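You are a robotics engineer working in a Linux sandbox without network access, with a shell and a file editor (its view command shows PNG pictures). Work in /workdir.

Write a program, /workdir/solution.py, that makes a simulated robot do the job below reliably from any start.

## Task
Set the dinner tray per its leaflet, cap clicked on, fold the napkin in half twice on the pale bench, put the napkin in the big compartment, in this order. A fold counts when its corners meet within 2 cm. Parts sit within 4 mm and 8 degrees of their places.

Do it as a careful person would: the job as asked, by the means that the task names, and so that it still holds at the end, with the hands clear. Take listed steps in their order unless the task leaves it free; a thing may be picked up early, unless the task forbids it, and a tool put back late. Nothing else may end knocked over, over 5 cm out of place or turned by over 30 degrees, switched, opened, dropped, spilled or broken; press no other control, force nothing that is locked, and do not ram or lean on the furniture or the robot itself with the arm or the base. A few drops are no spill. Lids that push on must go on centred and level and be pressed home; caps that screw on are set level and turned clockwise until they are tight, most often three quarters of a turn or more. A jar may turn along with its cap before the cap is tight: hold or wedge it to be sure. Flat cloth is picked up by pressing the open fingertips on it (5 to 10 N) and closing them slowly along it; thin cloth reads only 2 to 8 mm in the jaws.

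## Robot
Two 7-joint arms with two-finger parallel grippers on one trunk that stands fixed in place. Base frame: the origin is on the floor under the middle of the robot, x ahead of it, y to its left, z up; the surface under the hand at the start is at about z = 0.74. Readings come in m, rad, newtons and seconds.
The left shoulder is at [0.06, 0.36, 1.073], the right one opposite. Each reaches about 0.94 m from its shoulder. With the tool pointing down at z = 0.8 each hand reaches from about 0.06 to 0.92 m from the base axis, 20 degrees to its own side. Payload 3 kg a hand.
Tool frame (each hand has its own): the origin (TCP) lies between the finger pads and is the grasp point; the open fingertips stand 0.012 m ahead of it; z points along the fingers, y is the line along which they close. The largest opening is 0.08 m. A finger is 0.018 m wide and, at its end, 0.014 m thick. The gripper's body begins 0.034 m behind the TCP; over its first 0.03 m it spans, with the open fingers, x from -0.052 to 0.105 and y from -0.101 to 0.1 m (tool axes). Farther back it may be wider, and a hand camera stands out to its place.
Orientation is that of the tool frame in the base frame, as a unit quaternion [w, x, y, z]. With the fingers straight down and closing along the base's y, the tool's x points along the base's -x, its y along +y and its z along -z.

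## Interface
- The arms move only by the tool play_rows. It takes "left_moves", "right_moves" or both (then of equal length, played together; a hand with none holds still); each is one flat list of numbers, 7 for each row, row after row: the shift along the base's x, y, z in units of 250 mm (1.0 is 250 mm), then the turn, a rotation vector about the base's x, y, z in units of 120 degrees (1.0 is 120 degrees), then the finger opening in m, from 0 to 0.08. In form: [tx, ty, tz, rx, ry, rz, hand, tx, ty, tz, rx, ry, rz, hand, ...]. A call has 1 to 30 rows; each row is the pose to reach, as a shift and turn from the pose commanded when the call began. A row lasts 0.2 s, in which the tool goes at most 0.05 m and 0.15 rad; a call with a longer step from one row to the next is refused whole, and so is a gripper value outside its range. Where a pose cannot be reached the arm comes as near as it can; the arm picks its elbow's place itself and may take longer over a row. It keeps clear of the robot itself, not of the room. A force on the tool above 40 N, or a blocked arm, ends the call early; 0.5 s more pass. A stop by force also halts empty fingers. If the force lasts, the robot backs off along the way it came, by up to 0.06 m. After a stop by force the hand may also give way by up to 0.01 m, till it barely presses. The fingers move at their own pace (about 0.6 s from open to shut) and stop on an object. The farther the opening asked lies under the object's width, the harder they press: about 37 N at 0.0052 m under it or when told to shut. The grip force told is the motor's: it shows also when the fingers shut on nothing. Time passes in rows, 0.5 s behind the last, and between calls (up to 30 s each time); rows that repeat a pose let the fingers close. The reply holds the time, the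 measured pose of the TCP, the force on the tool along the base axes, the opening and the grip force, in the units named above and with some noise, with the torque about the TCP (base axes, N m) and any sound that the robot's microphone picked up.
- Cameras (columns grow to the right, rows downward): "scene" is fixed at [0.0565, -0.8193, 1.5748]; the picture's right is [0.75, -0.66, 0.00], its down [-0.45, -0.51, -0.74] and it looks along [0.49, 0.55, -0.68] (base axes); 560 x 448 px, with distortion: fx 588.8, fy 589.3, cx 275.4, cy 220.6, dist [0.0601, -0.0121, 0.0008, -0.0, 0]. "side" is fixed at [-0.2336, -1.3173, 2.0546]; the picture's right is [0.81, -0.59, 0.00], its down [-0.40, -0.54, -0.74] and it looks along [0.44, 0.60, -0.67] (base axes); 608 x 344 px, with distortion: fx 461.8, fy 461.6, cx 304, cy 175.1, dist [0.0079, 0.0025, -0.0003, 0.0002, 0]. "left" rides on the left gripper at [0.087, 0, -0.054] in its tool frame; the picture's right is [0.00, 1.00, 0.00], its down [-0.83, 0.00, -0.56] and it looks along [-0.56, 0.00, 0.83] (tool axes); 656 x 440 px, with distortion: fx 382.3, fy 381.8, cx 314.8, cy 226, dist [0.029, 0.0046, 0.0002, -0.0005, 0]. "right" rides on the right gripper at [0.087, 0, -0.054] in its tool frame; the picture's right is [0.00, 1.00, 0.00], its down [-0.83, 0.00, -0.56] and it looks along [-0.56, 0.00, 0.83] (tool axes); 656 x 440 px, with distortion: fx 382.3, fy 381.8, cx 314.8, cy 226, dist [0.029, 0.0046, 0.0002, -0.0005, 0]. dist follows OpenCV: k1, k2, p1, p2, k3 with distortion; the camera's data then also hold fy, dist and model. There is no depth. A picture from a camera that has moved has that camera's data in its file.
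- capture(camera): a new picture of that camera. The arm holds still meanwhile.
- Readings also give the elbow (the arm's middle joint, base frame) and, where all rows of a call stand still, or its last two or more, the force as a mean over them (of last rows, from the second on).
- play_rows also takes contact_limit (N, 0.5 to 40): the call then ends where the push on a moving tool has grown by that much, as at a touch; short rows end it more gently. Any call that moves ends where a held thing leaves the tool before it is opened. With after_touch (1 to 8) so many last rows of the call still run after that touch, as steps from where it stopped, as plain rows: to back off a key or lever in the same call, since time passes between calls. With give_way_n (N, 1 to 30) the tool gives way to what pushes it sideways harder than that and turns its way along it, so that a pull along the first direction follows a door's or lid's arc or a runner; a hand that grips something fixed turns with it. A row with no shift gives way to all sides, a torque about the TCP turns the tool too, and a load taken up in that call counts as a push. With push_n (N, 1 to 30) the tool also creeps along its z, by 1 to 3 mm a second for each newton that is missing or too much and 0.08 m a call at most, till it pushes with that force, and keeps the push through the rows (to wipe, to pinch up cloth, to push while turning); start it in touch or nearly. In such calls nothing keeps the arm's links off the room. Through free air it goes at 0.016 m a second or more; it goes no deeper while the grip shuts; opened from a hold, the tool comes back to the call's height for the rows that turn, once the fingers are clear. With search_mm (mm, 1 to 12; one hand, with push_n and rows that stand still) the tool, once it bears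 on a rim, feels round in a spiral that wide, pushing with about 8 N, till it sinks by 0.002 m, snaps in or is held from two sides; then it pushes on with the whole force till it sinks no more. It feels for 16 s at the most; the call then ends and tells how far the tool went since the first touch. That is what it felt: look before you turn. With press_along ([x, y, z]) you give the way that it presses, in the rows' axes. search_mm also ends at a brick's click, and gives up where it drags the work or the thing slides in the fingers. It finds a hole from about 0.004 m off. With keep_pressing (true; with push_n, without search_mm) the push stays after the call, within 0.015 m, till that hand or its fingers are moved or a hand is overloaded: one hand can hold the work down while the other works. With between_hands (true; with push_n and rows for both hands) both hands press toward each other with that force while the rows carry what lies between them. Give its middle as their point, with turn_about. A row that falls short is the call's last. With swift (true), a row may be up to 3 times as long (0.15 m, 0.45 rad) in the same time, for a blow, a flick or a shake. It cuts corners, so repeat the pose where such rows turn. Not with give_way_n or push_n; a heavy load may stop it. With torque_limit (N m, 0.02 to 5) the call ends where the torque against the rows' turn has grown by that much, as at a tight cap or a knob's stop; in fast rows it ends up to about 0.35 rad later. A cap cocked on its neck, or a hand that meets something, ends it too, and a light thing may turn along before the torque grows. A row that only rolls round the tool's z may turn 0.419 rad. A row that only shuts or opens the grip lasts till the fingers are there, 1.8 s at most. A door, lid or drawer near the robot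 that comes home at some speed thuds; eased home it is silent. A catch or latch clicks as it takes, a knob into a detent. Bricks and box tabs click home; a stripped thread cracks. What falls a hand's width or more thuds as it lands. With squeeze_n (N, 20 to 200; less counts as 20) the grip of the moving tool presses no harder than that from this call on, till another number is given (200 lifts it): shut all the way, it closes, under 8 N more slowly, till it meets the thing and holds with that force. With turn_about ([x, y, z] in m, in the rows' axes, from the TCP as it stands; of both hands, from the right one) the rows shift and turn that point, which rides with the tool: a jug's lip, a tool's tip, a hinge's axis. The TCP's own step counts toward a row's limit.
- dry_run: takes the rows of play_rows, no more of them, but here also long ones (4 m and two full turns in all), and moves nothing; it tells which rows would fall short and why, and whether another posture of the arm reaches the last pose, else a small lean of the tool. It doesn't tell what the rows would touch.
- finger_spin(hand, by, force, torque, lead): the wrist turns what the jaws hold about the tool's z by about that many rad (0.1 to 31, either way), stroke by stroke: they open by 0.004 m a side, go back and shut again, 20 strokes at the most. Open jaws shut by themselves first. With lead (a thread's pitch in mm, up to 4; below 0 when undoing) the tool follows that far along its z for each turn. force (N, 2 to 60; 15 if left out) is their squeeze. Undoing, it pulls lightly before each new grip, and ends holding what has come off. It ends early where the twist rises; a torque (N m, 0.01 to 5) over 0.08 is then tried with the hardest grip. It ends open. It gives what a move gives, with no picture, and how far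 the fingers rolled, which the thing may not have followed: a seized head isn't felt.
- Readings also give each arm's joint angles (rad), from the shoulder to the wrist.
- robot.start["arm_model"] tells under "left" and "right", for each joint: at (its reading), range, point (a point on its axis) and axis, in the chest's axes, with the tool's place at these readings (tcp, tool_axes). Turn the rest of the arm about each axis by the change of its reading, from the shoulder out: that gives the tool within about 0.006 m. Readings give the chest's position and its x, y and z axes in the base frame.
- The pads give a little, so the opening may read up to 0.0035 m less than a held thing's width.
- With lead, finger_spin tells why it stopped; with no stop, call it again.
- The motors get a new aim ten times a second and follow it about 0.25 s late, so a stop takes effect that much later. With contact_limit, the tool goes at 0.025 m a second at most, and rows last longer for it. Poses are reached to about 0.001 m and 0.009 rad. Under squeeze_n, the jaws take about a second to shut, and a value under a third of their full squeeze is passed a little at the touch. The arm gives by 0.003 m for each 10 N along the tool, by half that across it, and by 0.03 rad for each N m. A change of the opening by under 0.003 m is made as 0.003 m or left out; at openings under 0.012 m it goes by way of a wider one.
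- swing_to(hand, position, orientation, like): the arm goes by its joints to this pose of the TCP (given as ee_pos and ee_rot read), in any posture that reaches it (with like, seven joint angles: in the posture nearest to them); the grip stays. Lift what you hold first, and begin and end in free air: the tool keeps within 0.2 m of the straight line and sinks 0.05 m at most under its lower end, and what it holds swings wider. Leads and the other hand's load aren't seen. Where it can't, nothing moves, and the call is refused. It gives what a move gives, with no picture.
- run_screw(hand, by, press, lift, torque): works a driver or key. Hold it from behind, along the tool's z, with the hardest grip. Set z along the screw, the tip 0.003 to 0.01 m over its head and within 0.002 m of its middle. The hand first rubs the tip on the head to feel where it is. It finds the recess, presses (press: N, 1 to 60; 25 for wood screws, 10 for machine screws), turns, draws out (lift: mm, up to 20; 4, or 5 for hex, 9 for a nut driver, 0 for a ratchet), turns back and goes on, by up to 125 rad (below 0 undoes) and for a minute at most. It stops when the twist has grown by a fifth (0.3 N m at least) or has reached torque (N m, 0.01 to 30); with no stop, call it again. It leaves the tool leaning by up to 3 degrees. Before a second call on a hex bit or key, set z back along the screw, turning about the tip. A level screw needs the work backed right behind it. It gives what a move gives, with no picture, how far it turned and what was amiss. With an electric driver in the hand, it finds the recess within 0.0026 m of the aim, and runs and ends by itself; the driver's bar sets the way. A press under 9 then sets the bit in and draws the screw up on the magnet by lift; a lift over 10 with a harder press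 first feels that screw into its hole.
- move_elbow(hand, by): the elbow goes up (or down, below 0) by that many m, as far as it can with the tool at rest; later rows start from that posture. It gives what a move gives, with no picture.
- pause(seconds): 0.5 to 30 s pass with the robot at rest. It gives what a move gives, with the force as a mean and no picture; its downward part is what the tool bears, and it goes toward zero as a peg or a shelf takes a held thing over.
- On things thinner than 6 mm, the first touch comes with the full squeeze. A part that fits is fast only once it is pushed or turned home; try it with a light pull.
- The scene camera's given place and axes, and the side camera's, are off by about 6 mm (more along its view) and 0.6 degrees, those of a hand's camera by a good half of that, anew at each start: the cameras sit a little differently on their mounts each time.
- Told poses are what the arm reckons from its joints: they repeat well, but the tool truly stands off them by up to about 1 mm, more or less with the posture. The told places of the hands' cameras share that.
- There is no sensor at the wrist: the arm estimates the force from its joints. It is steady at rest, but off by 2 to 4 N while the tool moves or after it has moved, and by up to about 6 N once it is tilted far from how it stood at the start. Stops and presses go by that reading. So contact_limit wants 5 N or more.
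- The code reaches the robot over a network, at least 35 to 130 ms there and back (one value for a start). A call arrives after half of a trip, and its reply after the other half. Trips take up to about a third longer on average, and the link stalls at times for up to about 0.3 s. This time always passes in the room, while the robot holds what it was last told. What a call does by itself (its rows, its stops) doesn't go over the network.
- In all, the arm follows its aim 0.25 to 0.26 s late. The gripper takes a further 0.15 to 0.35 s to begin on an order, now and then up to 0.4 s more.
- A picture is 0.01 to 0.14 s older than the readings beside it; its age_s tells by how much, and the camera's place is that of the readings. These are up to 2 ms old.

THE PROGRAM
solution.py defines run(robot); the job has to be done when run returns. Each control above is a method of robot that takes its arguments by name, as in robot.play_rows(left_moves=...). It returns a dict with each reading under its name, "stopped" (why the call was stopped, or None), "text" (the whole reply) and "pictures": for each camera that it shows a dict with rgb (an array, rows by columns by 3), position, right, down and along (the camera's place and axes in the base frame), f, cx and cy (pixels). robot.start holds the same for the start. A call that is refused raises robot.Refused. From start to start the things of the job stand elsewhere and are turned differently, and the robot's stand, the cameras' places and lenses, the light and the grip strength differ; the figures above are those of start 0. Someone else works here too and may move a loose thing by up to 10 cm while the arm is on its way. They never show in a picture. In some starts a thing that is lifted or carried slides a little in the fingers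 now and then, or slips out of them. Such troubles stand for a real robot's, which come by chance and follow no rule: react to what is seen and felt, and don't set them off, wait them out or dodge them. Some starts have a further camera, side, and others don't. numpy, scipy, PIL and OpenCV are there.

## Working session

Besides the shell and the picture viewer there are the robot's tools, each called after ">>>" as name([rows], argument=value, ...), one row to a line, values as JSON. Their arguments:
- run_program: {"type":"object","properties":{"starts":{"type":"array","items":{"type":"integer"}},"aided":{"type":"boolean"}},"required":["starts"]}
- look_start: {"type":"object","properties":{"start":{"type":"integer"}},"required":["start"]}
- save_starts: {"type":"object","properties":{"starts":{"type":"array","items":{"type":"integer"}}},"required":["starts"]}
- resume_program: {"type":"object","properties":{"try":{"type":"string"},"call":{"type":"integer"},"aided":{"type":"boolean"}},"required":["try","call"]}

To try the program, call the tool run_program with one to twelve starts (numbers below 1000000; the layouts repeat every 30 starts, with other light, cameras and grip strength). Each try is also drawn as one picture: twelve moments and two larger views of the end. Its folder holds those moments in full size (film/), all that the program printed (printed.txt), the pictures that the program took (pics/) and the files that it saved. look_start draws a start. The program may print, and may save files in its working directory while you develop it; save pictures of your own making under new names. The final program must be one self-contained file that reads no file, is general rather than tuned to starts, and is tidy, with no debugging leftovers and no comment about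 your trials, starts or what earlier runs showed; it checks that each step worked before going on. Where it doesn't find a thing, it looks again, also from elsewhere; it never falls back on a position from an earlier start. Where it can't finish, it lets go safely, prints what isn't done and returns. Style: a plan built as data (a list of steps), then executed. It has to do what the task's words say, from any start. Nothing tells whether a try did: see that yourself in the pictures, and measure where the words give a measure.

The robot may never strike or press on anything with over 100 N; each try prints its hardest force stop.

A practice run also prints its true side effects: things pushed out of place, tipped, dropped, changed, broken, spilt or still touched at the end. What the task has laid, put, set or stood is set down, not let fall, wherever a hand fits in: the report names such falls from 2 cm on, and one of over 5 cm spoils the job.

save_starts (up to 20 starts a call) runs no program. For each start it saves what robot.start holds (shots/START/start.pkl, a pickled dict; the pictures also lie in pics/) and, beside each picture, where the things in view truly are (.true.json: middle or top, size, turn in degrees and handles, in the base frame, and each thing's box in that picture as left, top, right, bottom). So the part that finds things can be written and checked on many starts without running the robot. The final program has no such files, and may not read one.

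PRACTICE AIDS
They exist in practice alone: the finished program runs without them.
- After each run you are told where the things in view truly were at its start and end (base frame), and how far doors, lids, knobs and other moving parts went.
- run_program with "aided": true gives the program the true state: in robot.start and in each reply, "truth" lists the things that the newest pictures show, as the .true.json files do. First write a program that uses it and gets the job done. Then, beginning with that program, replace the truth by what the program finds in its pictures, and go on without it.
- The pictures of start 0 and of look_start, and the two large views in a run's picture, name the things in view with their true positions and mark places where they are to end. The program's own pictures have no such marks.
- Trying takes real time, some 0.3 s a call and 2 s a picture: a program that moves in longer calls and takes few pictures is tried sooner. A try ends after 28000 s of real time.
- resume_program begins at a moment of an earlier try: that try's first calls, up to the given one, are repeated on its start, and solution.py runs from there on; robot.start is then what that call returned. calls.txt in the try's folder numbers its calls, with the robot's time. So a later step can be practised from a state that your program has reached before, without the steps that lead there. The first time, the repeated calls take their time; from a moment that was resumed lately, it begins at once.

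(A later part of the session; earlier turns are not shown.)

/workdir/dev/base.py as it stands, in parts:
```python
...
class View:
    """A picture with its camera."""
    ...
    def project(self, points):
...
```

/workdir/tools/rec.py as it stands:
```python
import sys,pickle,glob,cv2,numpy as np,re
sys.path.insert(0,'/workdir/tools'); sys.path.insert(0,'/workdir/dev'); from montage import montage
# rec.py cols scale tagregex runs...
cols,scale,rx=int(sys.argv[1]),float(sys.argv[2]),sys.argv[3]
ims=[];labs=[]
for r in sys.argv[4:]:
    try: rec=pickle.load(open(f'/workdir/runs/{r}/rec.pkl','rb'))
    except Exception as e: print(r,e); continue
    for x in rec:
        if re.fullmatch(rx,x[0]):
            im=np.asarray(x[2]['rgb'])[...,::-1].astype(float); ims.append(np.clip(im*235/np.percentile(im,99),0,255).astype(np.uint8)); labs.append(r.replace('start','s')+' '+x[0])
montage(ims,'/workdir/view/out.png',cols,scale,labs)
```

```bash
cd /workdir && sed -n 173,177p dev/cw.py && sed -n 288,289p dev/cw.py && sed -n 361,370p dev/cw.py && python3 tools/rec.py 4 0.6 'survey_tray|tray|survey_mid|survey_parts|end' 010_start0 010_start7
```

```text
def shut(L,hands,op,push,step=0.004):
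    A=L.A
    why=A.follow({h:[(None,None,g) for g in np.r_[[op]*6,np.arange(op-step,0.0119,-step),0,0]] for h in hands},push_n=push,press_along=DN)
    print('GRIP',why,[A.force(h)[2] for h in hands],[(h,A.opening(h),A.state[h+'_grasp_force'],A.state[h+'_joint angles'][5]) for h in hands])
    if why: raise Abort(why)
def tilted(yaw,n,tilt,lean=0):
    return Rotation.from_rotvec(np.cross(UP,at(n,0))*D(tilt))*down(yaw,D(lean))
def scoop(L,spots,op=0.054,bite=0.042,push=12,tilt=(1.3,3.0),step=0.004):
    """spots: hand -> (edge point, outward n, yaw, lean)"""
    A=L.A
    P={h:np.array(s[0])+(op/2-bite)*np.array(s[1]) for h,s in spots.items()}
    R=lambda h,t: tilted(spots[h][2],spots[h][1],t,spots[h][3])
    A.follow({h:[tp(at(P[h],0.79),R(h,tilt[0]))+(op,),tp(at(P[h],0.765),R(h,tilt[0]))] for h in spots})
    A.follow({h:[tp(at(P[h],0.7465),R(h,tilt[0]))] for h in spots},speed=0.06)
    gs=np.r_[[op]*6,np.arange(op-step,0.0119,-step),0.006,0,0,0]
    why=A.follow({h:[tp(at(P[h]-np.array(s[1])*(op-max(g,0.003))/2,0.7465),R(h,np.interp(g,[0.012,op],tilt[::-1])))+(g,) for g in gs] for h,s in spots.items()},push_n=push,press_along=DN)
    print('GRIP',why and why[:60],[(h,A.force(h)[2],A.opening(h),A.state[h+'_grasp_force'],T(A,h).round(4)) for h in spots])
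```

View /workdir/start0/pics/000_scene.png

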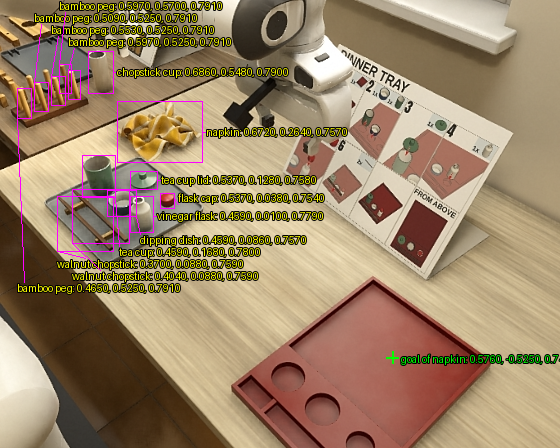

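View /workdir/view/out.png

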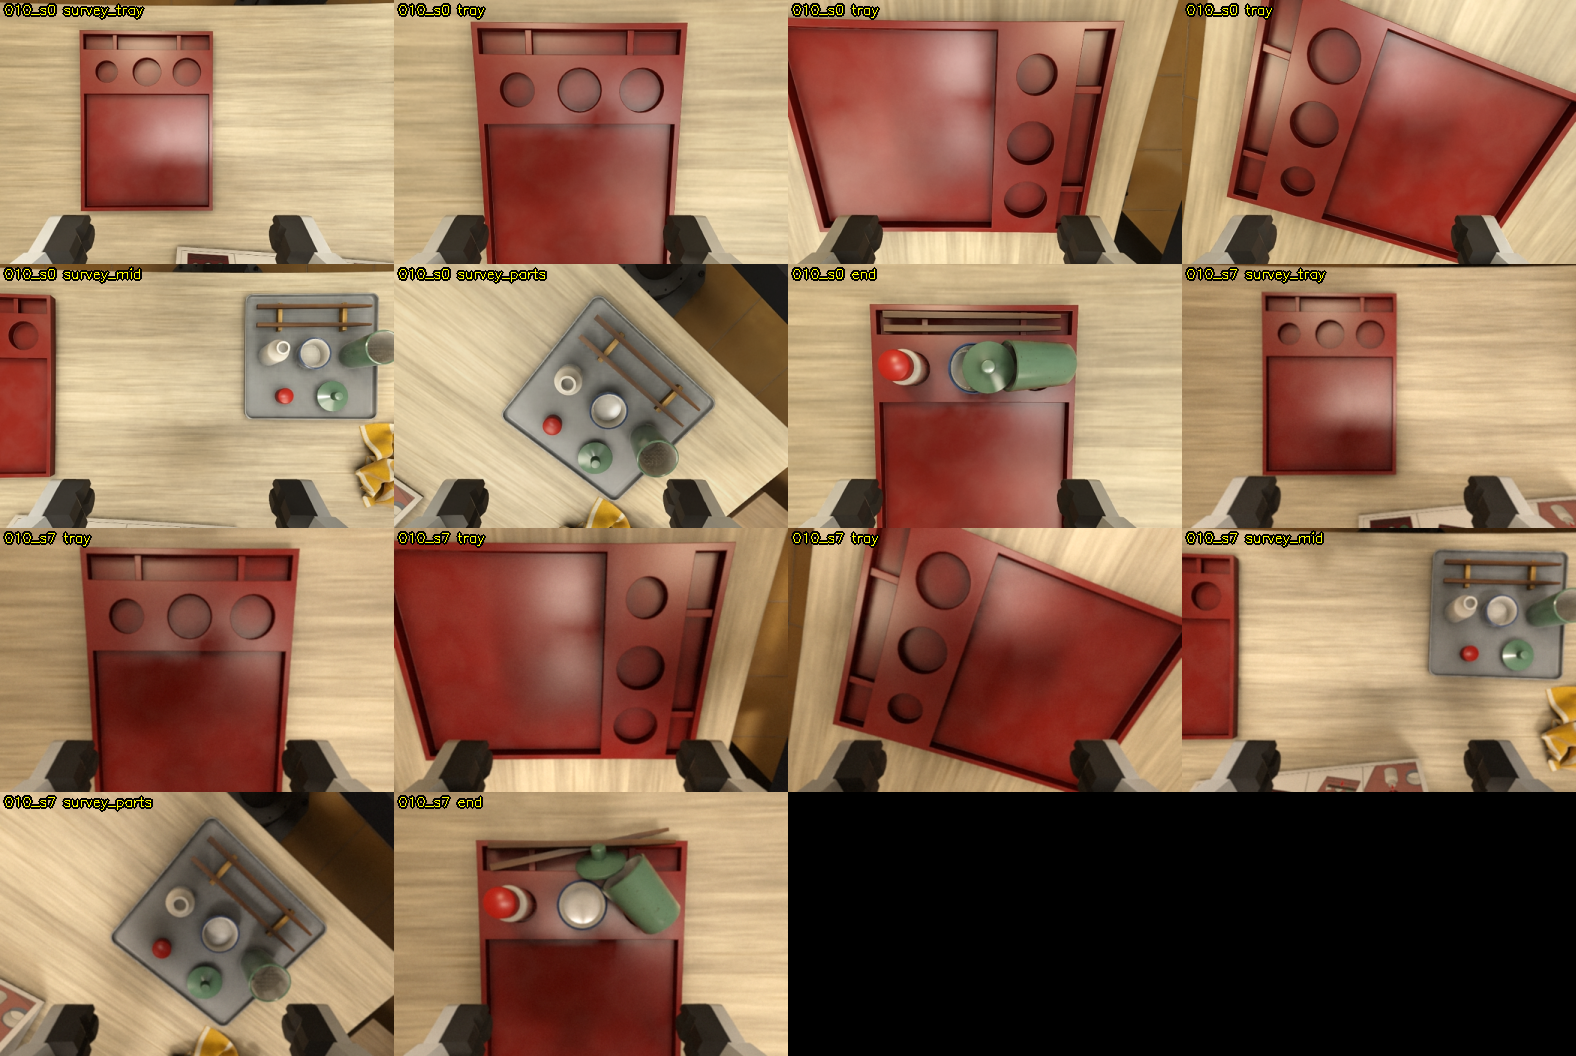

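```bash
cd /workdir && python3 tools/rec.py 3 0.8 'hover.*|preplace tea cup lid|preplace flask cap|held tea cup|held vinegar flask|preplace walnut chopstick' 010_start0 && python3 - <<'E'
import pickle
r=pickle.load(open('/workdir/runs/010_start0/rec.pkl','rb'))
for x in r:
    if x[0]=='survey_parts':
        for t in x[3]: print(t)
        print({k:v for k,v in x[2].items() if k!='rgb'})
    if x[0]=='survey_tray':
        for t in x[3]: print(t)
E
```

```text
{'name': 'tea cup', 'centre': [0.459, 0.168, 0.78], 'size': [0.056, 0.056, 0.072], 'yaw': -90.0, 'tilt': 0, 'foot_top_z': [0.744, 0.816]}
{'name': 'dipping dish', 'centre': [0.459, 0.086, 0.757], 'size': [0.058, 0.058, 0.027], 'yaw': -90.0, 'tilt': 0, 'foot_top_z': [0.744, 0.771]}
{'name': 'vinegar flask', 'centre': [0.459, 0.01, 0.779], 'size': [0.038, 0.038, 0.07], 'yaw': -90.0, 'tilt': 0, 'foot_top_z': [0.744, 0.814]}
{'name': 'tea cup lid', 'centre': [0.537, 0.128, 0.758], 'size': [0.058, 0.058, 0.029], 'yaw': -90.0, 'tilt': 0, 'foot_top_z': [0.744, 0.773]}
{'name': 'walnut chopstick', 'centre': [0.37, 0.088, 0.759], 'size': [0.21, 0.007, 0.007], 'yaw': -90.0, 'tilt': 0, 'foot_top_z': [0.756, 0.763]}
{'name': 'walnut chopstick', 'centre': [0.404, 0.088, 0.759], 'size': [0.21, 0.007, 0.007], 'yaw': -90.0, 'tilt': 0, 'foot_top_z': [0.756, 0.763]}
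{'name': 'flask cap', 'centre': [0.537, 0.038, 0.754], 'size': [0.03, 0.03, 0.02], 'yaw': -90.0, 'tilt': 0, 'foot_top_z': [0.744, 0.764]}
{'name': 'napkin', 'centre': [0.672, 0.264, 0.757], 'corners': [[0.59, 0.327, 0.753], [0.594, 0.187, 0.741], [0.751, 0.198, 0.741], [0.734, 0.344, 0.741]], 'top_z': 0.804, 'own_corners': [[0.613, 0.327, 0.741], [0.594, 0.187, 0.741], [0.751, 0.198, 0.741], [0.734, 0.344, 0.741]], 'lies_open': 0.25}
{'name': 'pale bench', 'top': [0.696, -0.25, 0.74], 'size': [1.26, 0.78], 'yaw': -90.0}
{'name': 'big compartment', 'top': [0.576, -0.525, 0.745], 'size': [0.23, 0.21], 'yaw': -90.0}
{'name': 'bamboo peg', 'centre': [0.465, 0.525, 0.791], 'size': [0.013, 0.013, 0.085], 'yaw': -90.0, 'tilt': 0, 'foot_top_z': [0.749, 0.834]}
{'name': 'bamboo peg', 'centre': [0.509, 0.525, 0.791], 'size': [0.013, 0.013, 0.085], 'yaw': -90.0, 'tilt': 0, 'foot_top_z': [0.749, 0.834]}
{'name': 'bamboo peg', 'centre': [0.465, 0.57, 0.791], 'size': [0.013, 0.013, 0.085], 'yaw': -90.0, 'tilt': 0, 'foot_top_z': [0.749, 0.834]}
{'name': 'bamboo peg', 'centre': [0.553, 0.525, 0.791], 'size': [0.013, 0.013, 0.085], 'yaw': -90.0, 'tilt': 0, 'foot_top_z': [0.749, 0.834]}
{'name': 'bamboo peg', 'centre': [0.509, 0.57, 0.791], 'size': [0.013, 0.013, 0.085], 'yaw': -90.0, 'tilt': 0, 'foot_top_z': [0.749, 0.834]}
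{'name': 'bamboo peg', 'centre': [0.553, 0.57, 0.791], 'size': [0.013, 0.013, 0.085], 'yaw': -90.0, 'tilt': 0, 'foot_top_z': [0.749, 0.834]}
{'name': 'tea cup', 'centre': [0.459, 0.168, 0.78], 'size': [0.056, 0.056, 0.072], 'yaw': -90.0, 'tilt': 0, 'foot_top_z': [0.744, 0.816]}
{'name': 'dipping dish', 'centre': [0.459, 0.086, 0.757], 'size': [0.058, 0.058, 0.027], 'yaw': -90.0, 'tilt': 0, 'foot_top_z': [0.744, 0.771]}
{'name': 'vinegar flask', 'centre': [0.459, 0.01, 0.779], 'size': [0.038, 0.038, 0.07], 'yaw': -90.0, 'tilt': 0, 'foot_top_z': [0.744, 0.814]}
{'name': 'tea cup lid', 'centre': [0.537, 0.128, 0.758], 'size': [0.058, 0.058, 0.029], 'yaw': -90.0, 'tilt': 0, 'foot_top_z': [0.744, 0.773]}
{'name': 'walnut chopstick', 'centre': [0.37, 0.088, 0.759], 'size': [0.21, 0.007, 0.007], 'yaw': -90.0, 'tilt': 0, 'foot_top_z': [0.756, 0.763]}
{'name': 'walnut chopstick', 'centre': [0.404, 0.088, 0.759], 'size': [0.21, 0.007, 0.007], 'yaw': -90.0, 'tilt': 0, 'foot_top_z': [0.756, 0.763]}
{'name': 'flask cap', 'centre': [0.537, 0.038, 0.754], 'size': [0.03, 0.03, 0.02], 'yaw': -90.0, 'tilt': 0, 'foot_top_z': [0.744, 0.764]}
{'name': 'napkin', 'centre': [0.672, 0.264, 0.757], 'corners': [[0.59, 0.327, 0.753], [0.594, 0.187, 0.741], [0.751, 0.198, 0.741], [0.734, 0.344, 0.741]], 'top_z': 0.804, 'own_corners': [[0.613, 0.327, 0.741], [0.594, 0.187, 0.741], [0.751, 0.198, 0.741], [0.734, 0.344, 0.741]], 'lies_open': 0.25}
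{'name': 'pale bench', 'top': [0.696, -0.25, 0.74], 'size': [1.26, 0.78], 'yaw': -90.0}
{'name': 'big compartment', 'top': [0.576, -0.525, 0.745], 'size': [0.23, 0.21], 'yaw': -90.0}
{'name': 'grey prep tray', 'centre': [0.462, 0.088, 0.748], 'size': [0.25, 0.24, 0.016], 'yaw': -90.0, 'tilt': 0, 'foot_top_z': [0.74, 0.756]}
{'name': 'bamboo peg', 'centre': [0.465, 0.525, 0.791], 'size': [0.013, 0.013, 0.085], 'yaw': -90.0, 'tilt': 0, 'foot_top_z': [0.749, 0.834]}
{'name': 'bamboo peg', 'centre': [0.509, 0.525, 0.791], 'size': [0.013, 0.013, 0.085], 'yaw': -90.0, 'tilt': 0, 'foot_top_z': [0.749, 0.834]}
{'name': 'bamboo peg', 'centre': [0.465, 0.57, 0.791], 'size': [0.013, 0.013, 0.085], 'yaw': -90.0, 'tilt': 0, 'foot_top_z': [0.749, 0.834]}
{'name': 'bamboo peg', 'centre': [0.553, 0.525, 0.791], 'size': [0.013, 0.013, 0.085], 'yaw': -90.0, 'tilt': 0, 'foot_top_z': [0.749, 0.834]}
{'name': 'bamboo peg', 'centre': [0.509, 0.57, 0.791], 'size': [0.013, 0.013, 0.085], 'yaw': -90.0, 'tilt': 0, 'foot_top_z': [0.749, 0.834]}
{'position': array([ 0.4095, -0.0074,  1.0989]), 'right': array([-0.645 ,  0.7642, -0.002 ]), 'down': array([0.7394, 0.6247, 0.251 ]), 'along': array([ 0.193 ,  0.1605, -0.968 ]), 'f': 382.3, 'cx': 314.8, 'cy': 226.0, 'fy': 381.8, 'dist': array([ 0.029 ,  0.0046,  0.0002, -0.0005,  0.    ]), 'model': 'radial', 'age_s': 0.122}
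```

View /workdir/view/out.png

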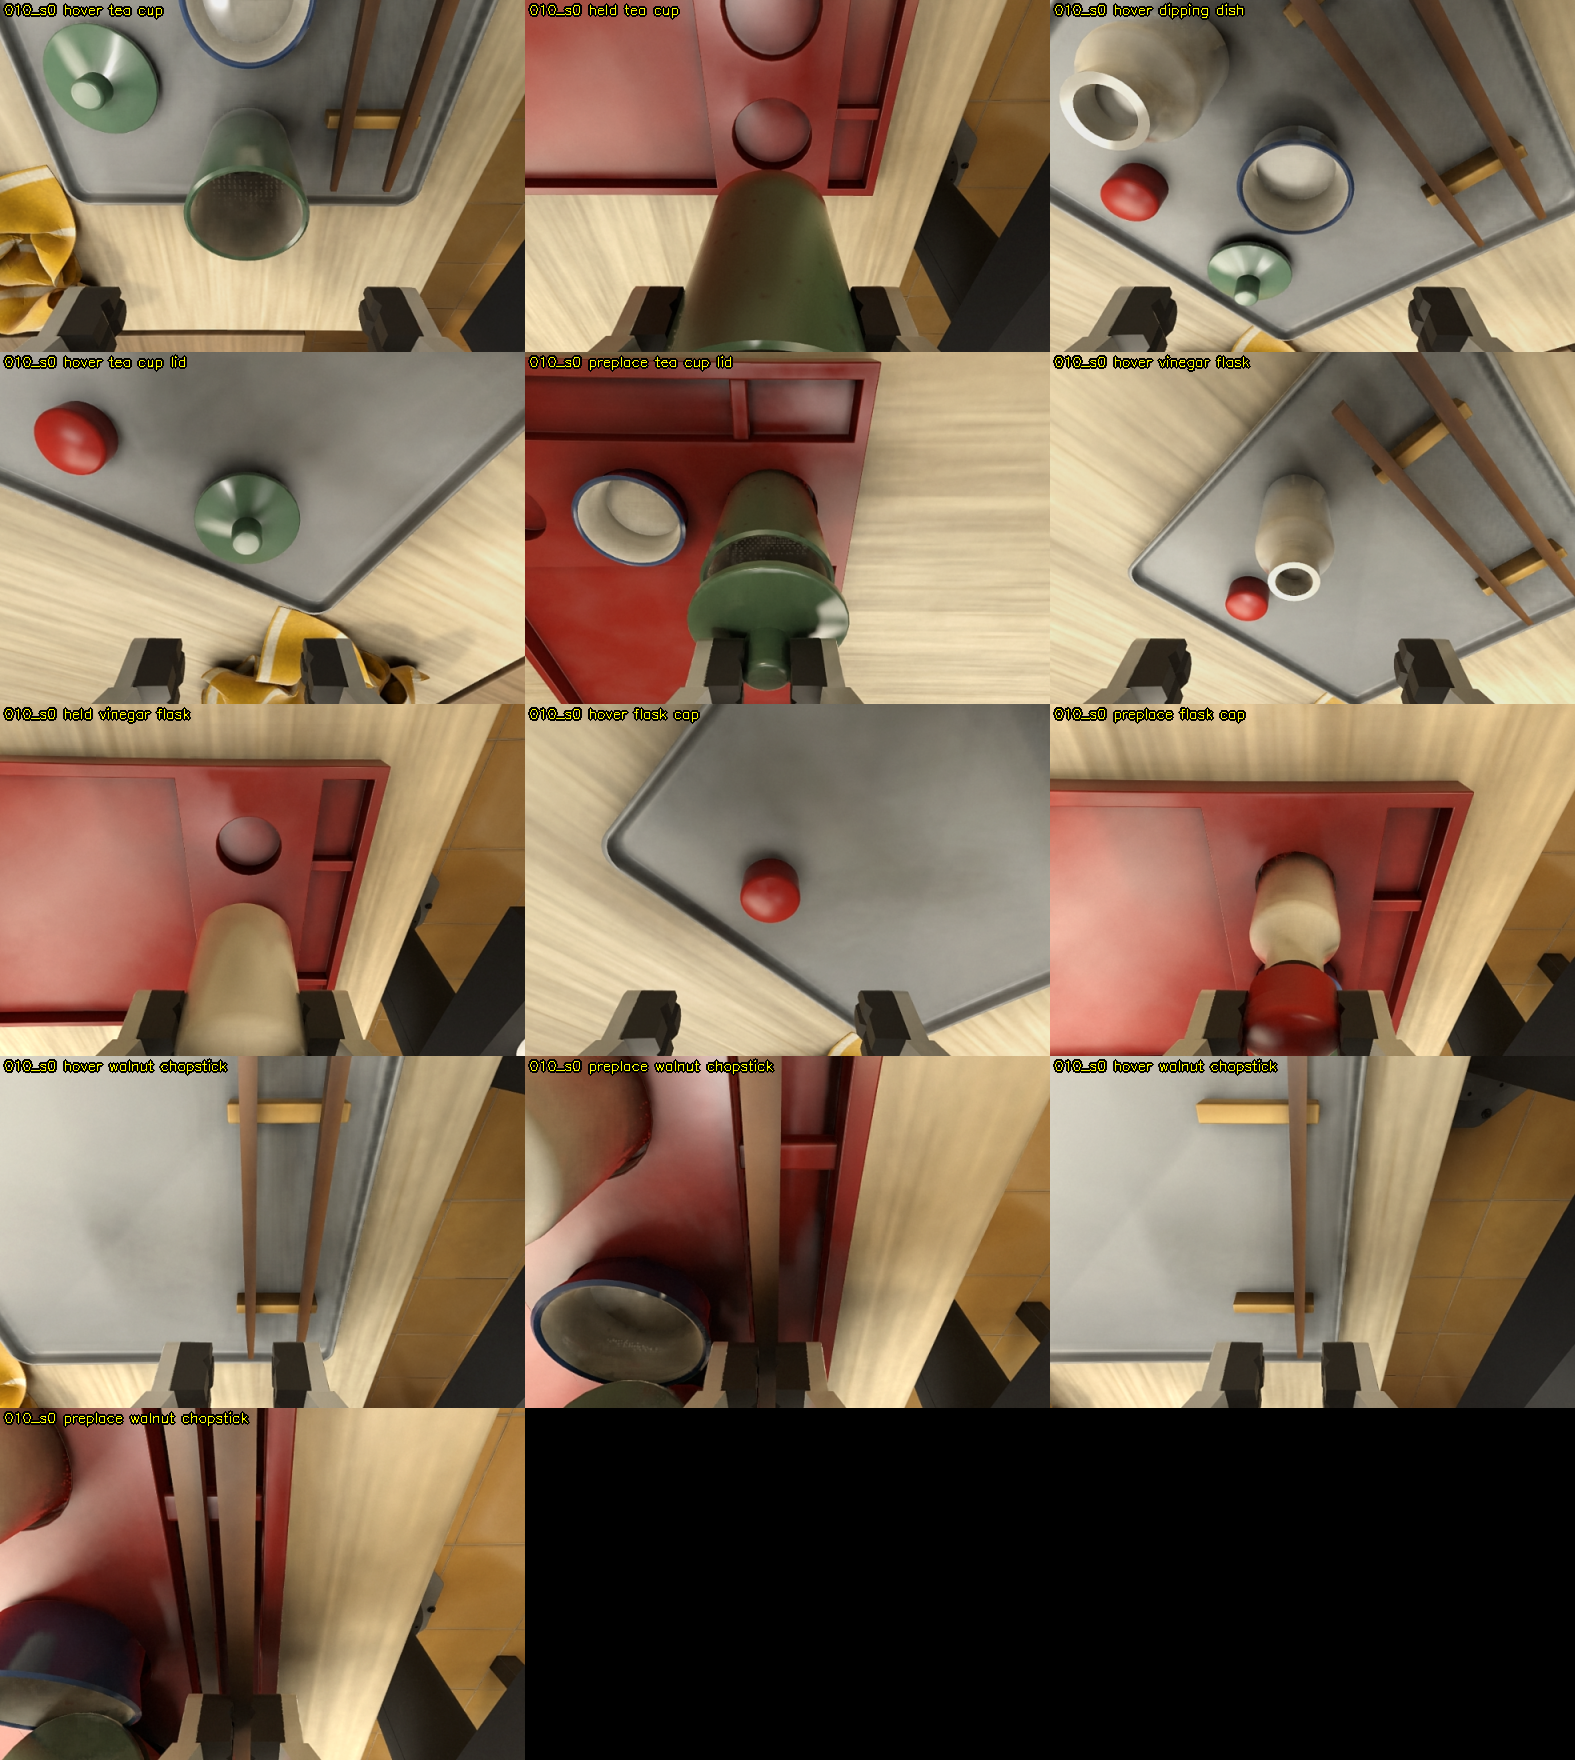

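```bash
cd /workdir && cat > /tmp/col.py <<'E'
import sys,pickle; sys.path.insert(0,'/workdir/dev')
from dbg import *
def med(v,pts):
    uv=v.project(pts); ok=(uv[:,0]>2)&(uv[:,0]<653)&(uv[:,1]>2)&(uv[:,1]<340)
    if ok.sum()<5: return None
    uv=uv[ok].round().astype(int); return np.median(v.rgb[uv[:,1],uv[:,0]].astype(float),0)
def ch(c): return None if c is None else (round(float(np.log(c[0]/c[1])),2),round(float(np.log(c[2]/c[1])),2),int(c[1]))
X,Y=np.meshgrid(np.arange(.38,.65,.005),np.arange(-.33,-.08,.005)); B=np.c_[X.ravel(),Y.ravel(),0*X.ravel()+.74]
for s in (0,2,7,9,10,20):
    r=pickle.load(open(f'/workdir/runs/010_start{s}/rec.pkl','rb'))
    print(s,[(x[0][:10],ch(med(View(x[2]),B))) for x in r if med(View(x[2]),B) is not None][:9])
for s in range(40):
    S=pickle.load(open(f'/workdir/shots/{s}/start.pkl','rb'))
    print(s,[(c,ch(med(View(S['pictures'][c]),B))) for c in S['pictures']],[t['top'] for t in json.load(open(f'/workdir/shots/{s}/pics/000_scene.true.json')) if 'top' in t and 'bench' in t['name']] if 0 else '')
E
python3 /tmp/col.py; ls shots/0 shots/0/pics
```

```text
0 [('survey_tra', (0.1, -0.22, 184)), ('tray', (0.1, -0.23, 194)), ('survey_mid', (0.1, -0.23, 185)), ('survey_par', (0.09, -0.22, 219)), ('parts', (0.09, -0.22, 212)), ('held tea c', (0.09, -0.22, 182)), ('placed tea', (0.09, -0.22, 212)), ('parts', (0.09, -0.22, 211)), ('parts', (0.09, -0.21, 207))]
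2 [('survey_tra', (0.13, -0.23, 149)), ('tray', (0.14, -0.24, 156)), ('survey_mid', (0.14, -0.23, 150)), ('survey_par', (0.14, -0.22, 172)), ('parts', (0.13, -0.22, 195)), ('held tea c', (0.18, -0.3, 103)), ('placed tea', (0.13, -0.22, 146)), ('parts', (0.13, -0.22, 173)), ('parts', (0.13, -0.21, 189))]
7 [('survey_tra', (0.14, -0.24, 154)), ('tray', (0.14, -0.25, 158)), ('survey_mid', (0.13, -0.24, 153)), ('survey_par', (0.13, -0.24, 167)), ('parts', (0.13, -0.25, 165)), ('held tea c', (0.14, -0.24, 152)), ('placed tea', (0.13, -0.24, 167)), ('parts', (0.13, -0.24, 161)), ('parts', (0.13, -0.24, 168))]
9 [('survey_tra', (0.14, -0.28, 158)), ('tray', (0.13, -0.28, 151)), ('survey_mid', (0.13, -0.29, 144)), ('survey_par', (0.13, -0.28, 158)), ('parts', (0.13, -0.28, 145)), ('held tea c', (0.12, -0.24, 129)), ('placed tea', (0.13, -0.26, 153)), ('parts', (0.13, -0.27, 182)), ('parts', (0.13, -0.28, 158))]
10 [('survey_tra', (0.04, -0.15, 152)), ('tray', (0.04, -0.16, 153)), ('survey_mid', (0.04, -0.15, 140)), ('survey_par', (0.04, -0.15, 168)), ('parts', (0.04, -0.15, 153)), ('held tea c', (0.03, -0.17, 131)), ('placed tea', (0.03, -0.15, 154)), ('parts', (0.04, -0.14, 140)), ('parts', (0.03, -0.14, 148))]
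20 [('survey_tra', (0.23, -0.29, 147)), ('tray', (0.24, -0.3, 158)), ('tray', (0.22, -0.27, 192)), ('survey_mid', (0.23, -0.29, 149)), ('survey_par', (0.23, -0.29, 169)), ('parts', (0.23, -0.28, 156)), ('held tea c', (0.29, -0.39, 118)), ('preplace t', (0.91, -0.43, 50)), ('placed tea', (0.24, -0.29, 149))]
0 [('scene', (0.09, -0.23, 193)), ('right', (0.1, -0.23, 204)), ('left', None), ('side', (0.07, -0.21, 223))] 
1 [('scene', (0.11, -0.21, 168)), ('right', (0.1, -0.23, 158)), ('left', None), ('side', (0.13, -0.24, 176))] 
2 [('scene', (0.07, -0.21, 138)), ('right', (0.15, -0.24, 152)), ('left', (0.08, -0.2, 150)), ('side', (0.13, -0.23, 172))] 
3 [('scene', (0.08, -0.16, 149)), ('right', (0.13, -0.25, 140)), ('left', None), ('side', (0.07, -0.21, 161))] 
4 [('scene', (0.12, -0.26, 189)), ('right', (0.12, -0.26, 190)), ('left', (0.16, -0.25, 166)), ('side', (0.16, -0.3, 134))] 
5 [('scene', (0.12, -0.22, 179)), ('right', (0.12, -0.23, 168)), ('left', (0.11, -0.22, 166)), ('side', (0.03, -0.05, 188))] 
6 [('scene', (0.1, -0.23, 193)), ('right', (0.11, -0.25, 164)), ('left', None), ('side', (0.1, -0.26, 134))] 
7 [('scene', (0.14, -0.19, 172)), ('right', (0.14, -0.25, 142)), ('left', (0.11, -0.23, 215)), ('side', (0.13, -0.25, 195))] 
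8 [('scene', (0.13, -0.22, 144)), ('right', (0.15, -0.23, 153)), ('left', None), ('side', (0.06, -0.13, 151))] 
9 [('scene', (0.05, -0.08, 226)), ('right', (0.13, -0.29, 141)), ('left', None), ('side', (0.0, -0.03, 252))] 
10 [('scene', (0.07, -0.17, 154)), ('right', (0.04, -0.14, 158)), ('left', (0.05, -0.18, 122)), ('side', (0.07, -0.19, 187))] 
11 [('scene', (0.11, -0.27, 197)), ('right', (0.15, -0.26, 173)), ('left', None), ('side', (0.11, -0.25, 196))] 
12 [('scene', (0.1, -0.22, 149)), ('right', (0.12, -0.22, 191)), ('left', None), ('side', (0.15, -0.26, 171))] 
13 [('scene', (0.12, -0.21, 158)), ('right', (0.1, -0.19, 227)), ('left', (0.08, -0.18, 176)), ('side', (0.11, -0.18, 191))] 
14 [('scene', (0.11, -0.24, 153)), ('right', (0.08, -0.2, 162)), ('left', None), ('side', (0.09, -0.24, 147))] 
15 [('scene', (0.1, -0.17, 169)), ('right', (0.08, -0.18, 176)), ('left', None), ('side', (0.09, -0.16, 202))] 
16 [('scene', (0.13, -0.22, 172)), ('right', (0.11, -0.2, 217)), ('left', None), ('side', (0.14, -0.23, 173))] 
17 [('scene', (0.13, -0.26, 158)), ('right', (0.1, -0.23, 169)), ('left', None), ('side', (0.11, -0.26, 169))] 
18 [('scene', (0.11, -0.2, 143)), ('right', (0.11, -0.23, 135)), ('left', None), ('side', (0.11, -0.23, 134))] 
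19 [('scene', (0.12, -0.19, 172)), ('right', (0.11, -0.18, 192)), ('left', None), ('side', (0.08, -0.18, 225))] 
20 [('scene', (0.13, -0.27, 149)), ('right', (0.24, -0.3, 149)), ('left', None), ('side', (0.09, -0.15, 140))] 
21 [('scene', (0.1, -0.28, 158)), ('right', (0.18, -0.28, 202)), ('left', (0.1, -0.25, 161)), ('side', (0.12, -0.23, 173))] 
22 [('scene', (0.1, -0.2, 145)), ('right', (0.09, -0.18, 150)), ('left', None), ('side', (0.08, -0.19, 170))] 
23 [('scene', (0.18, -0.34, 144)), ('right', (0.13, -0.28, 168)), ('left', (0.12, -0.26, 157)), ('side', (0.11, -0.31, 150))] 
24 [('scene', (0.1, -0.22, 164)), ('right', (0.11, -0.2, 129)), ('left', None), ('side', (0.08, -0.2, 163))] 
25 [('scene', (0.07, -0.21, 192)), ('right', (0.11, -0.24, 157)), ('left', None), ('side', (0.1, -0.22, 193))] 
26 [('scene', (0.19, -0.32, 149)), ('right', (0.11, -0.25, 152)), ('left', None), ('side', (0.13, -0.23, 163))] 
27 [('scene', (0.15, -0.26, 186)), ('right', (0.13, -0.24, 155)), ('left', (0.11, -0.21, 159)), ('side', (-0.01, -0.01, 225))] 
28 [('scene', (0.13, -0.2, 146)), ('right', (0.1, -0.16, 144)), ('left', None), ('side', (0.14, -0.19, 198))] 
29 [('scene', (0.1, -0.21, 180)), ('right', (0.15, -0.23, 198)), ('left', None), ('side', (0.08, -0.21, 197))] 
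30 [('scene', (0.14, -0.26, 145)), ('right', (0.11, -0.26, 167)), ('left', None), ('side', (0.18, -0.3, 173))] 
31 [('scene', (0.11, -0.18, 165)), ('right', (0.11, -0.18, 142)), ('left', (0.07, -0.15, 199)), ('side', (0.1, -0.18, 152))] 
32 [('scene', (0.16, -0.31, 135)), ('right', (0.13, -0.26, 142)), ('left', (0.13, -0.26, 174)), ('side', (0.17, -0.32, 140))] 
33 [('scene', (0.13, -0.26, 163)), ('right', (0.11, -0.24, 138)), ('left', None), ('side', (0.15, -0.26, 153))] 
34 [('scene', (0.05, -0.19, 145)), ('right', (0.09, -0.18, 154)), ('left', (0.05, -0.17, 145)), ('side', (0.08, -0.19, 171))] 
35 [('scene', (0.14, -0.23, 155)), ('right', (0.11, -0.21, 179)), ('left', (0.13, -0.23, 153)), ('side', (0.16, -0.24, 175))] 
36 [('scene', (0.08, -0.18, 154)), ('right', (0.11, -0.2, 154)), ('left', (0.1, -0.19, 180)), ('side', (0.1, -0.17, 169))] 
37 [('scene', (0.15, -0.27, 138)), ('right', (0.09, -0.23, 176)), ('left', None), ('side', (0.13, -0.26, 142))] 
38 [('scene', (0.11, -0.32, 154)), ('right', (0.13, -0.28, 155)), ('left', None), ('side', (0.14, -0.33, 154))] 
39 [('scene', (0.07, -0.19, 206)), ('right', (0.11, -0.19, 222)), ('left', None), ('side', (0.07, -0.18, 200))] 
shots/0:
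pics
start.pkl

shots/0/pics:
000_left.json
000_left.png
000_left.true.json
000_right.json
000_right.png
000_right.true.json
000_scene.json
000_scene.png
000_scene.true.json
000_side.json
000_side.png
000_side.true.json
```

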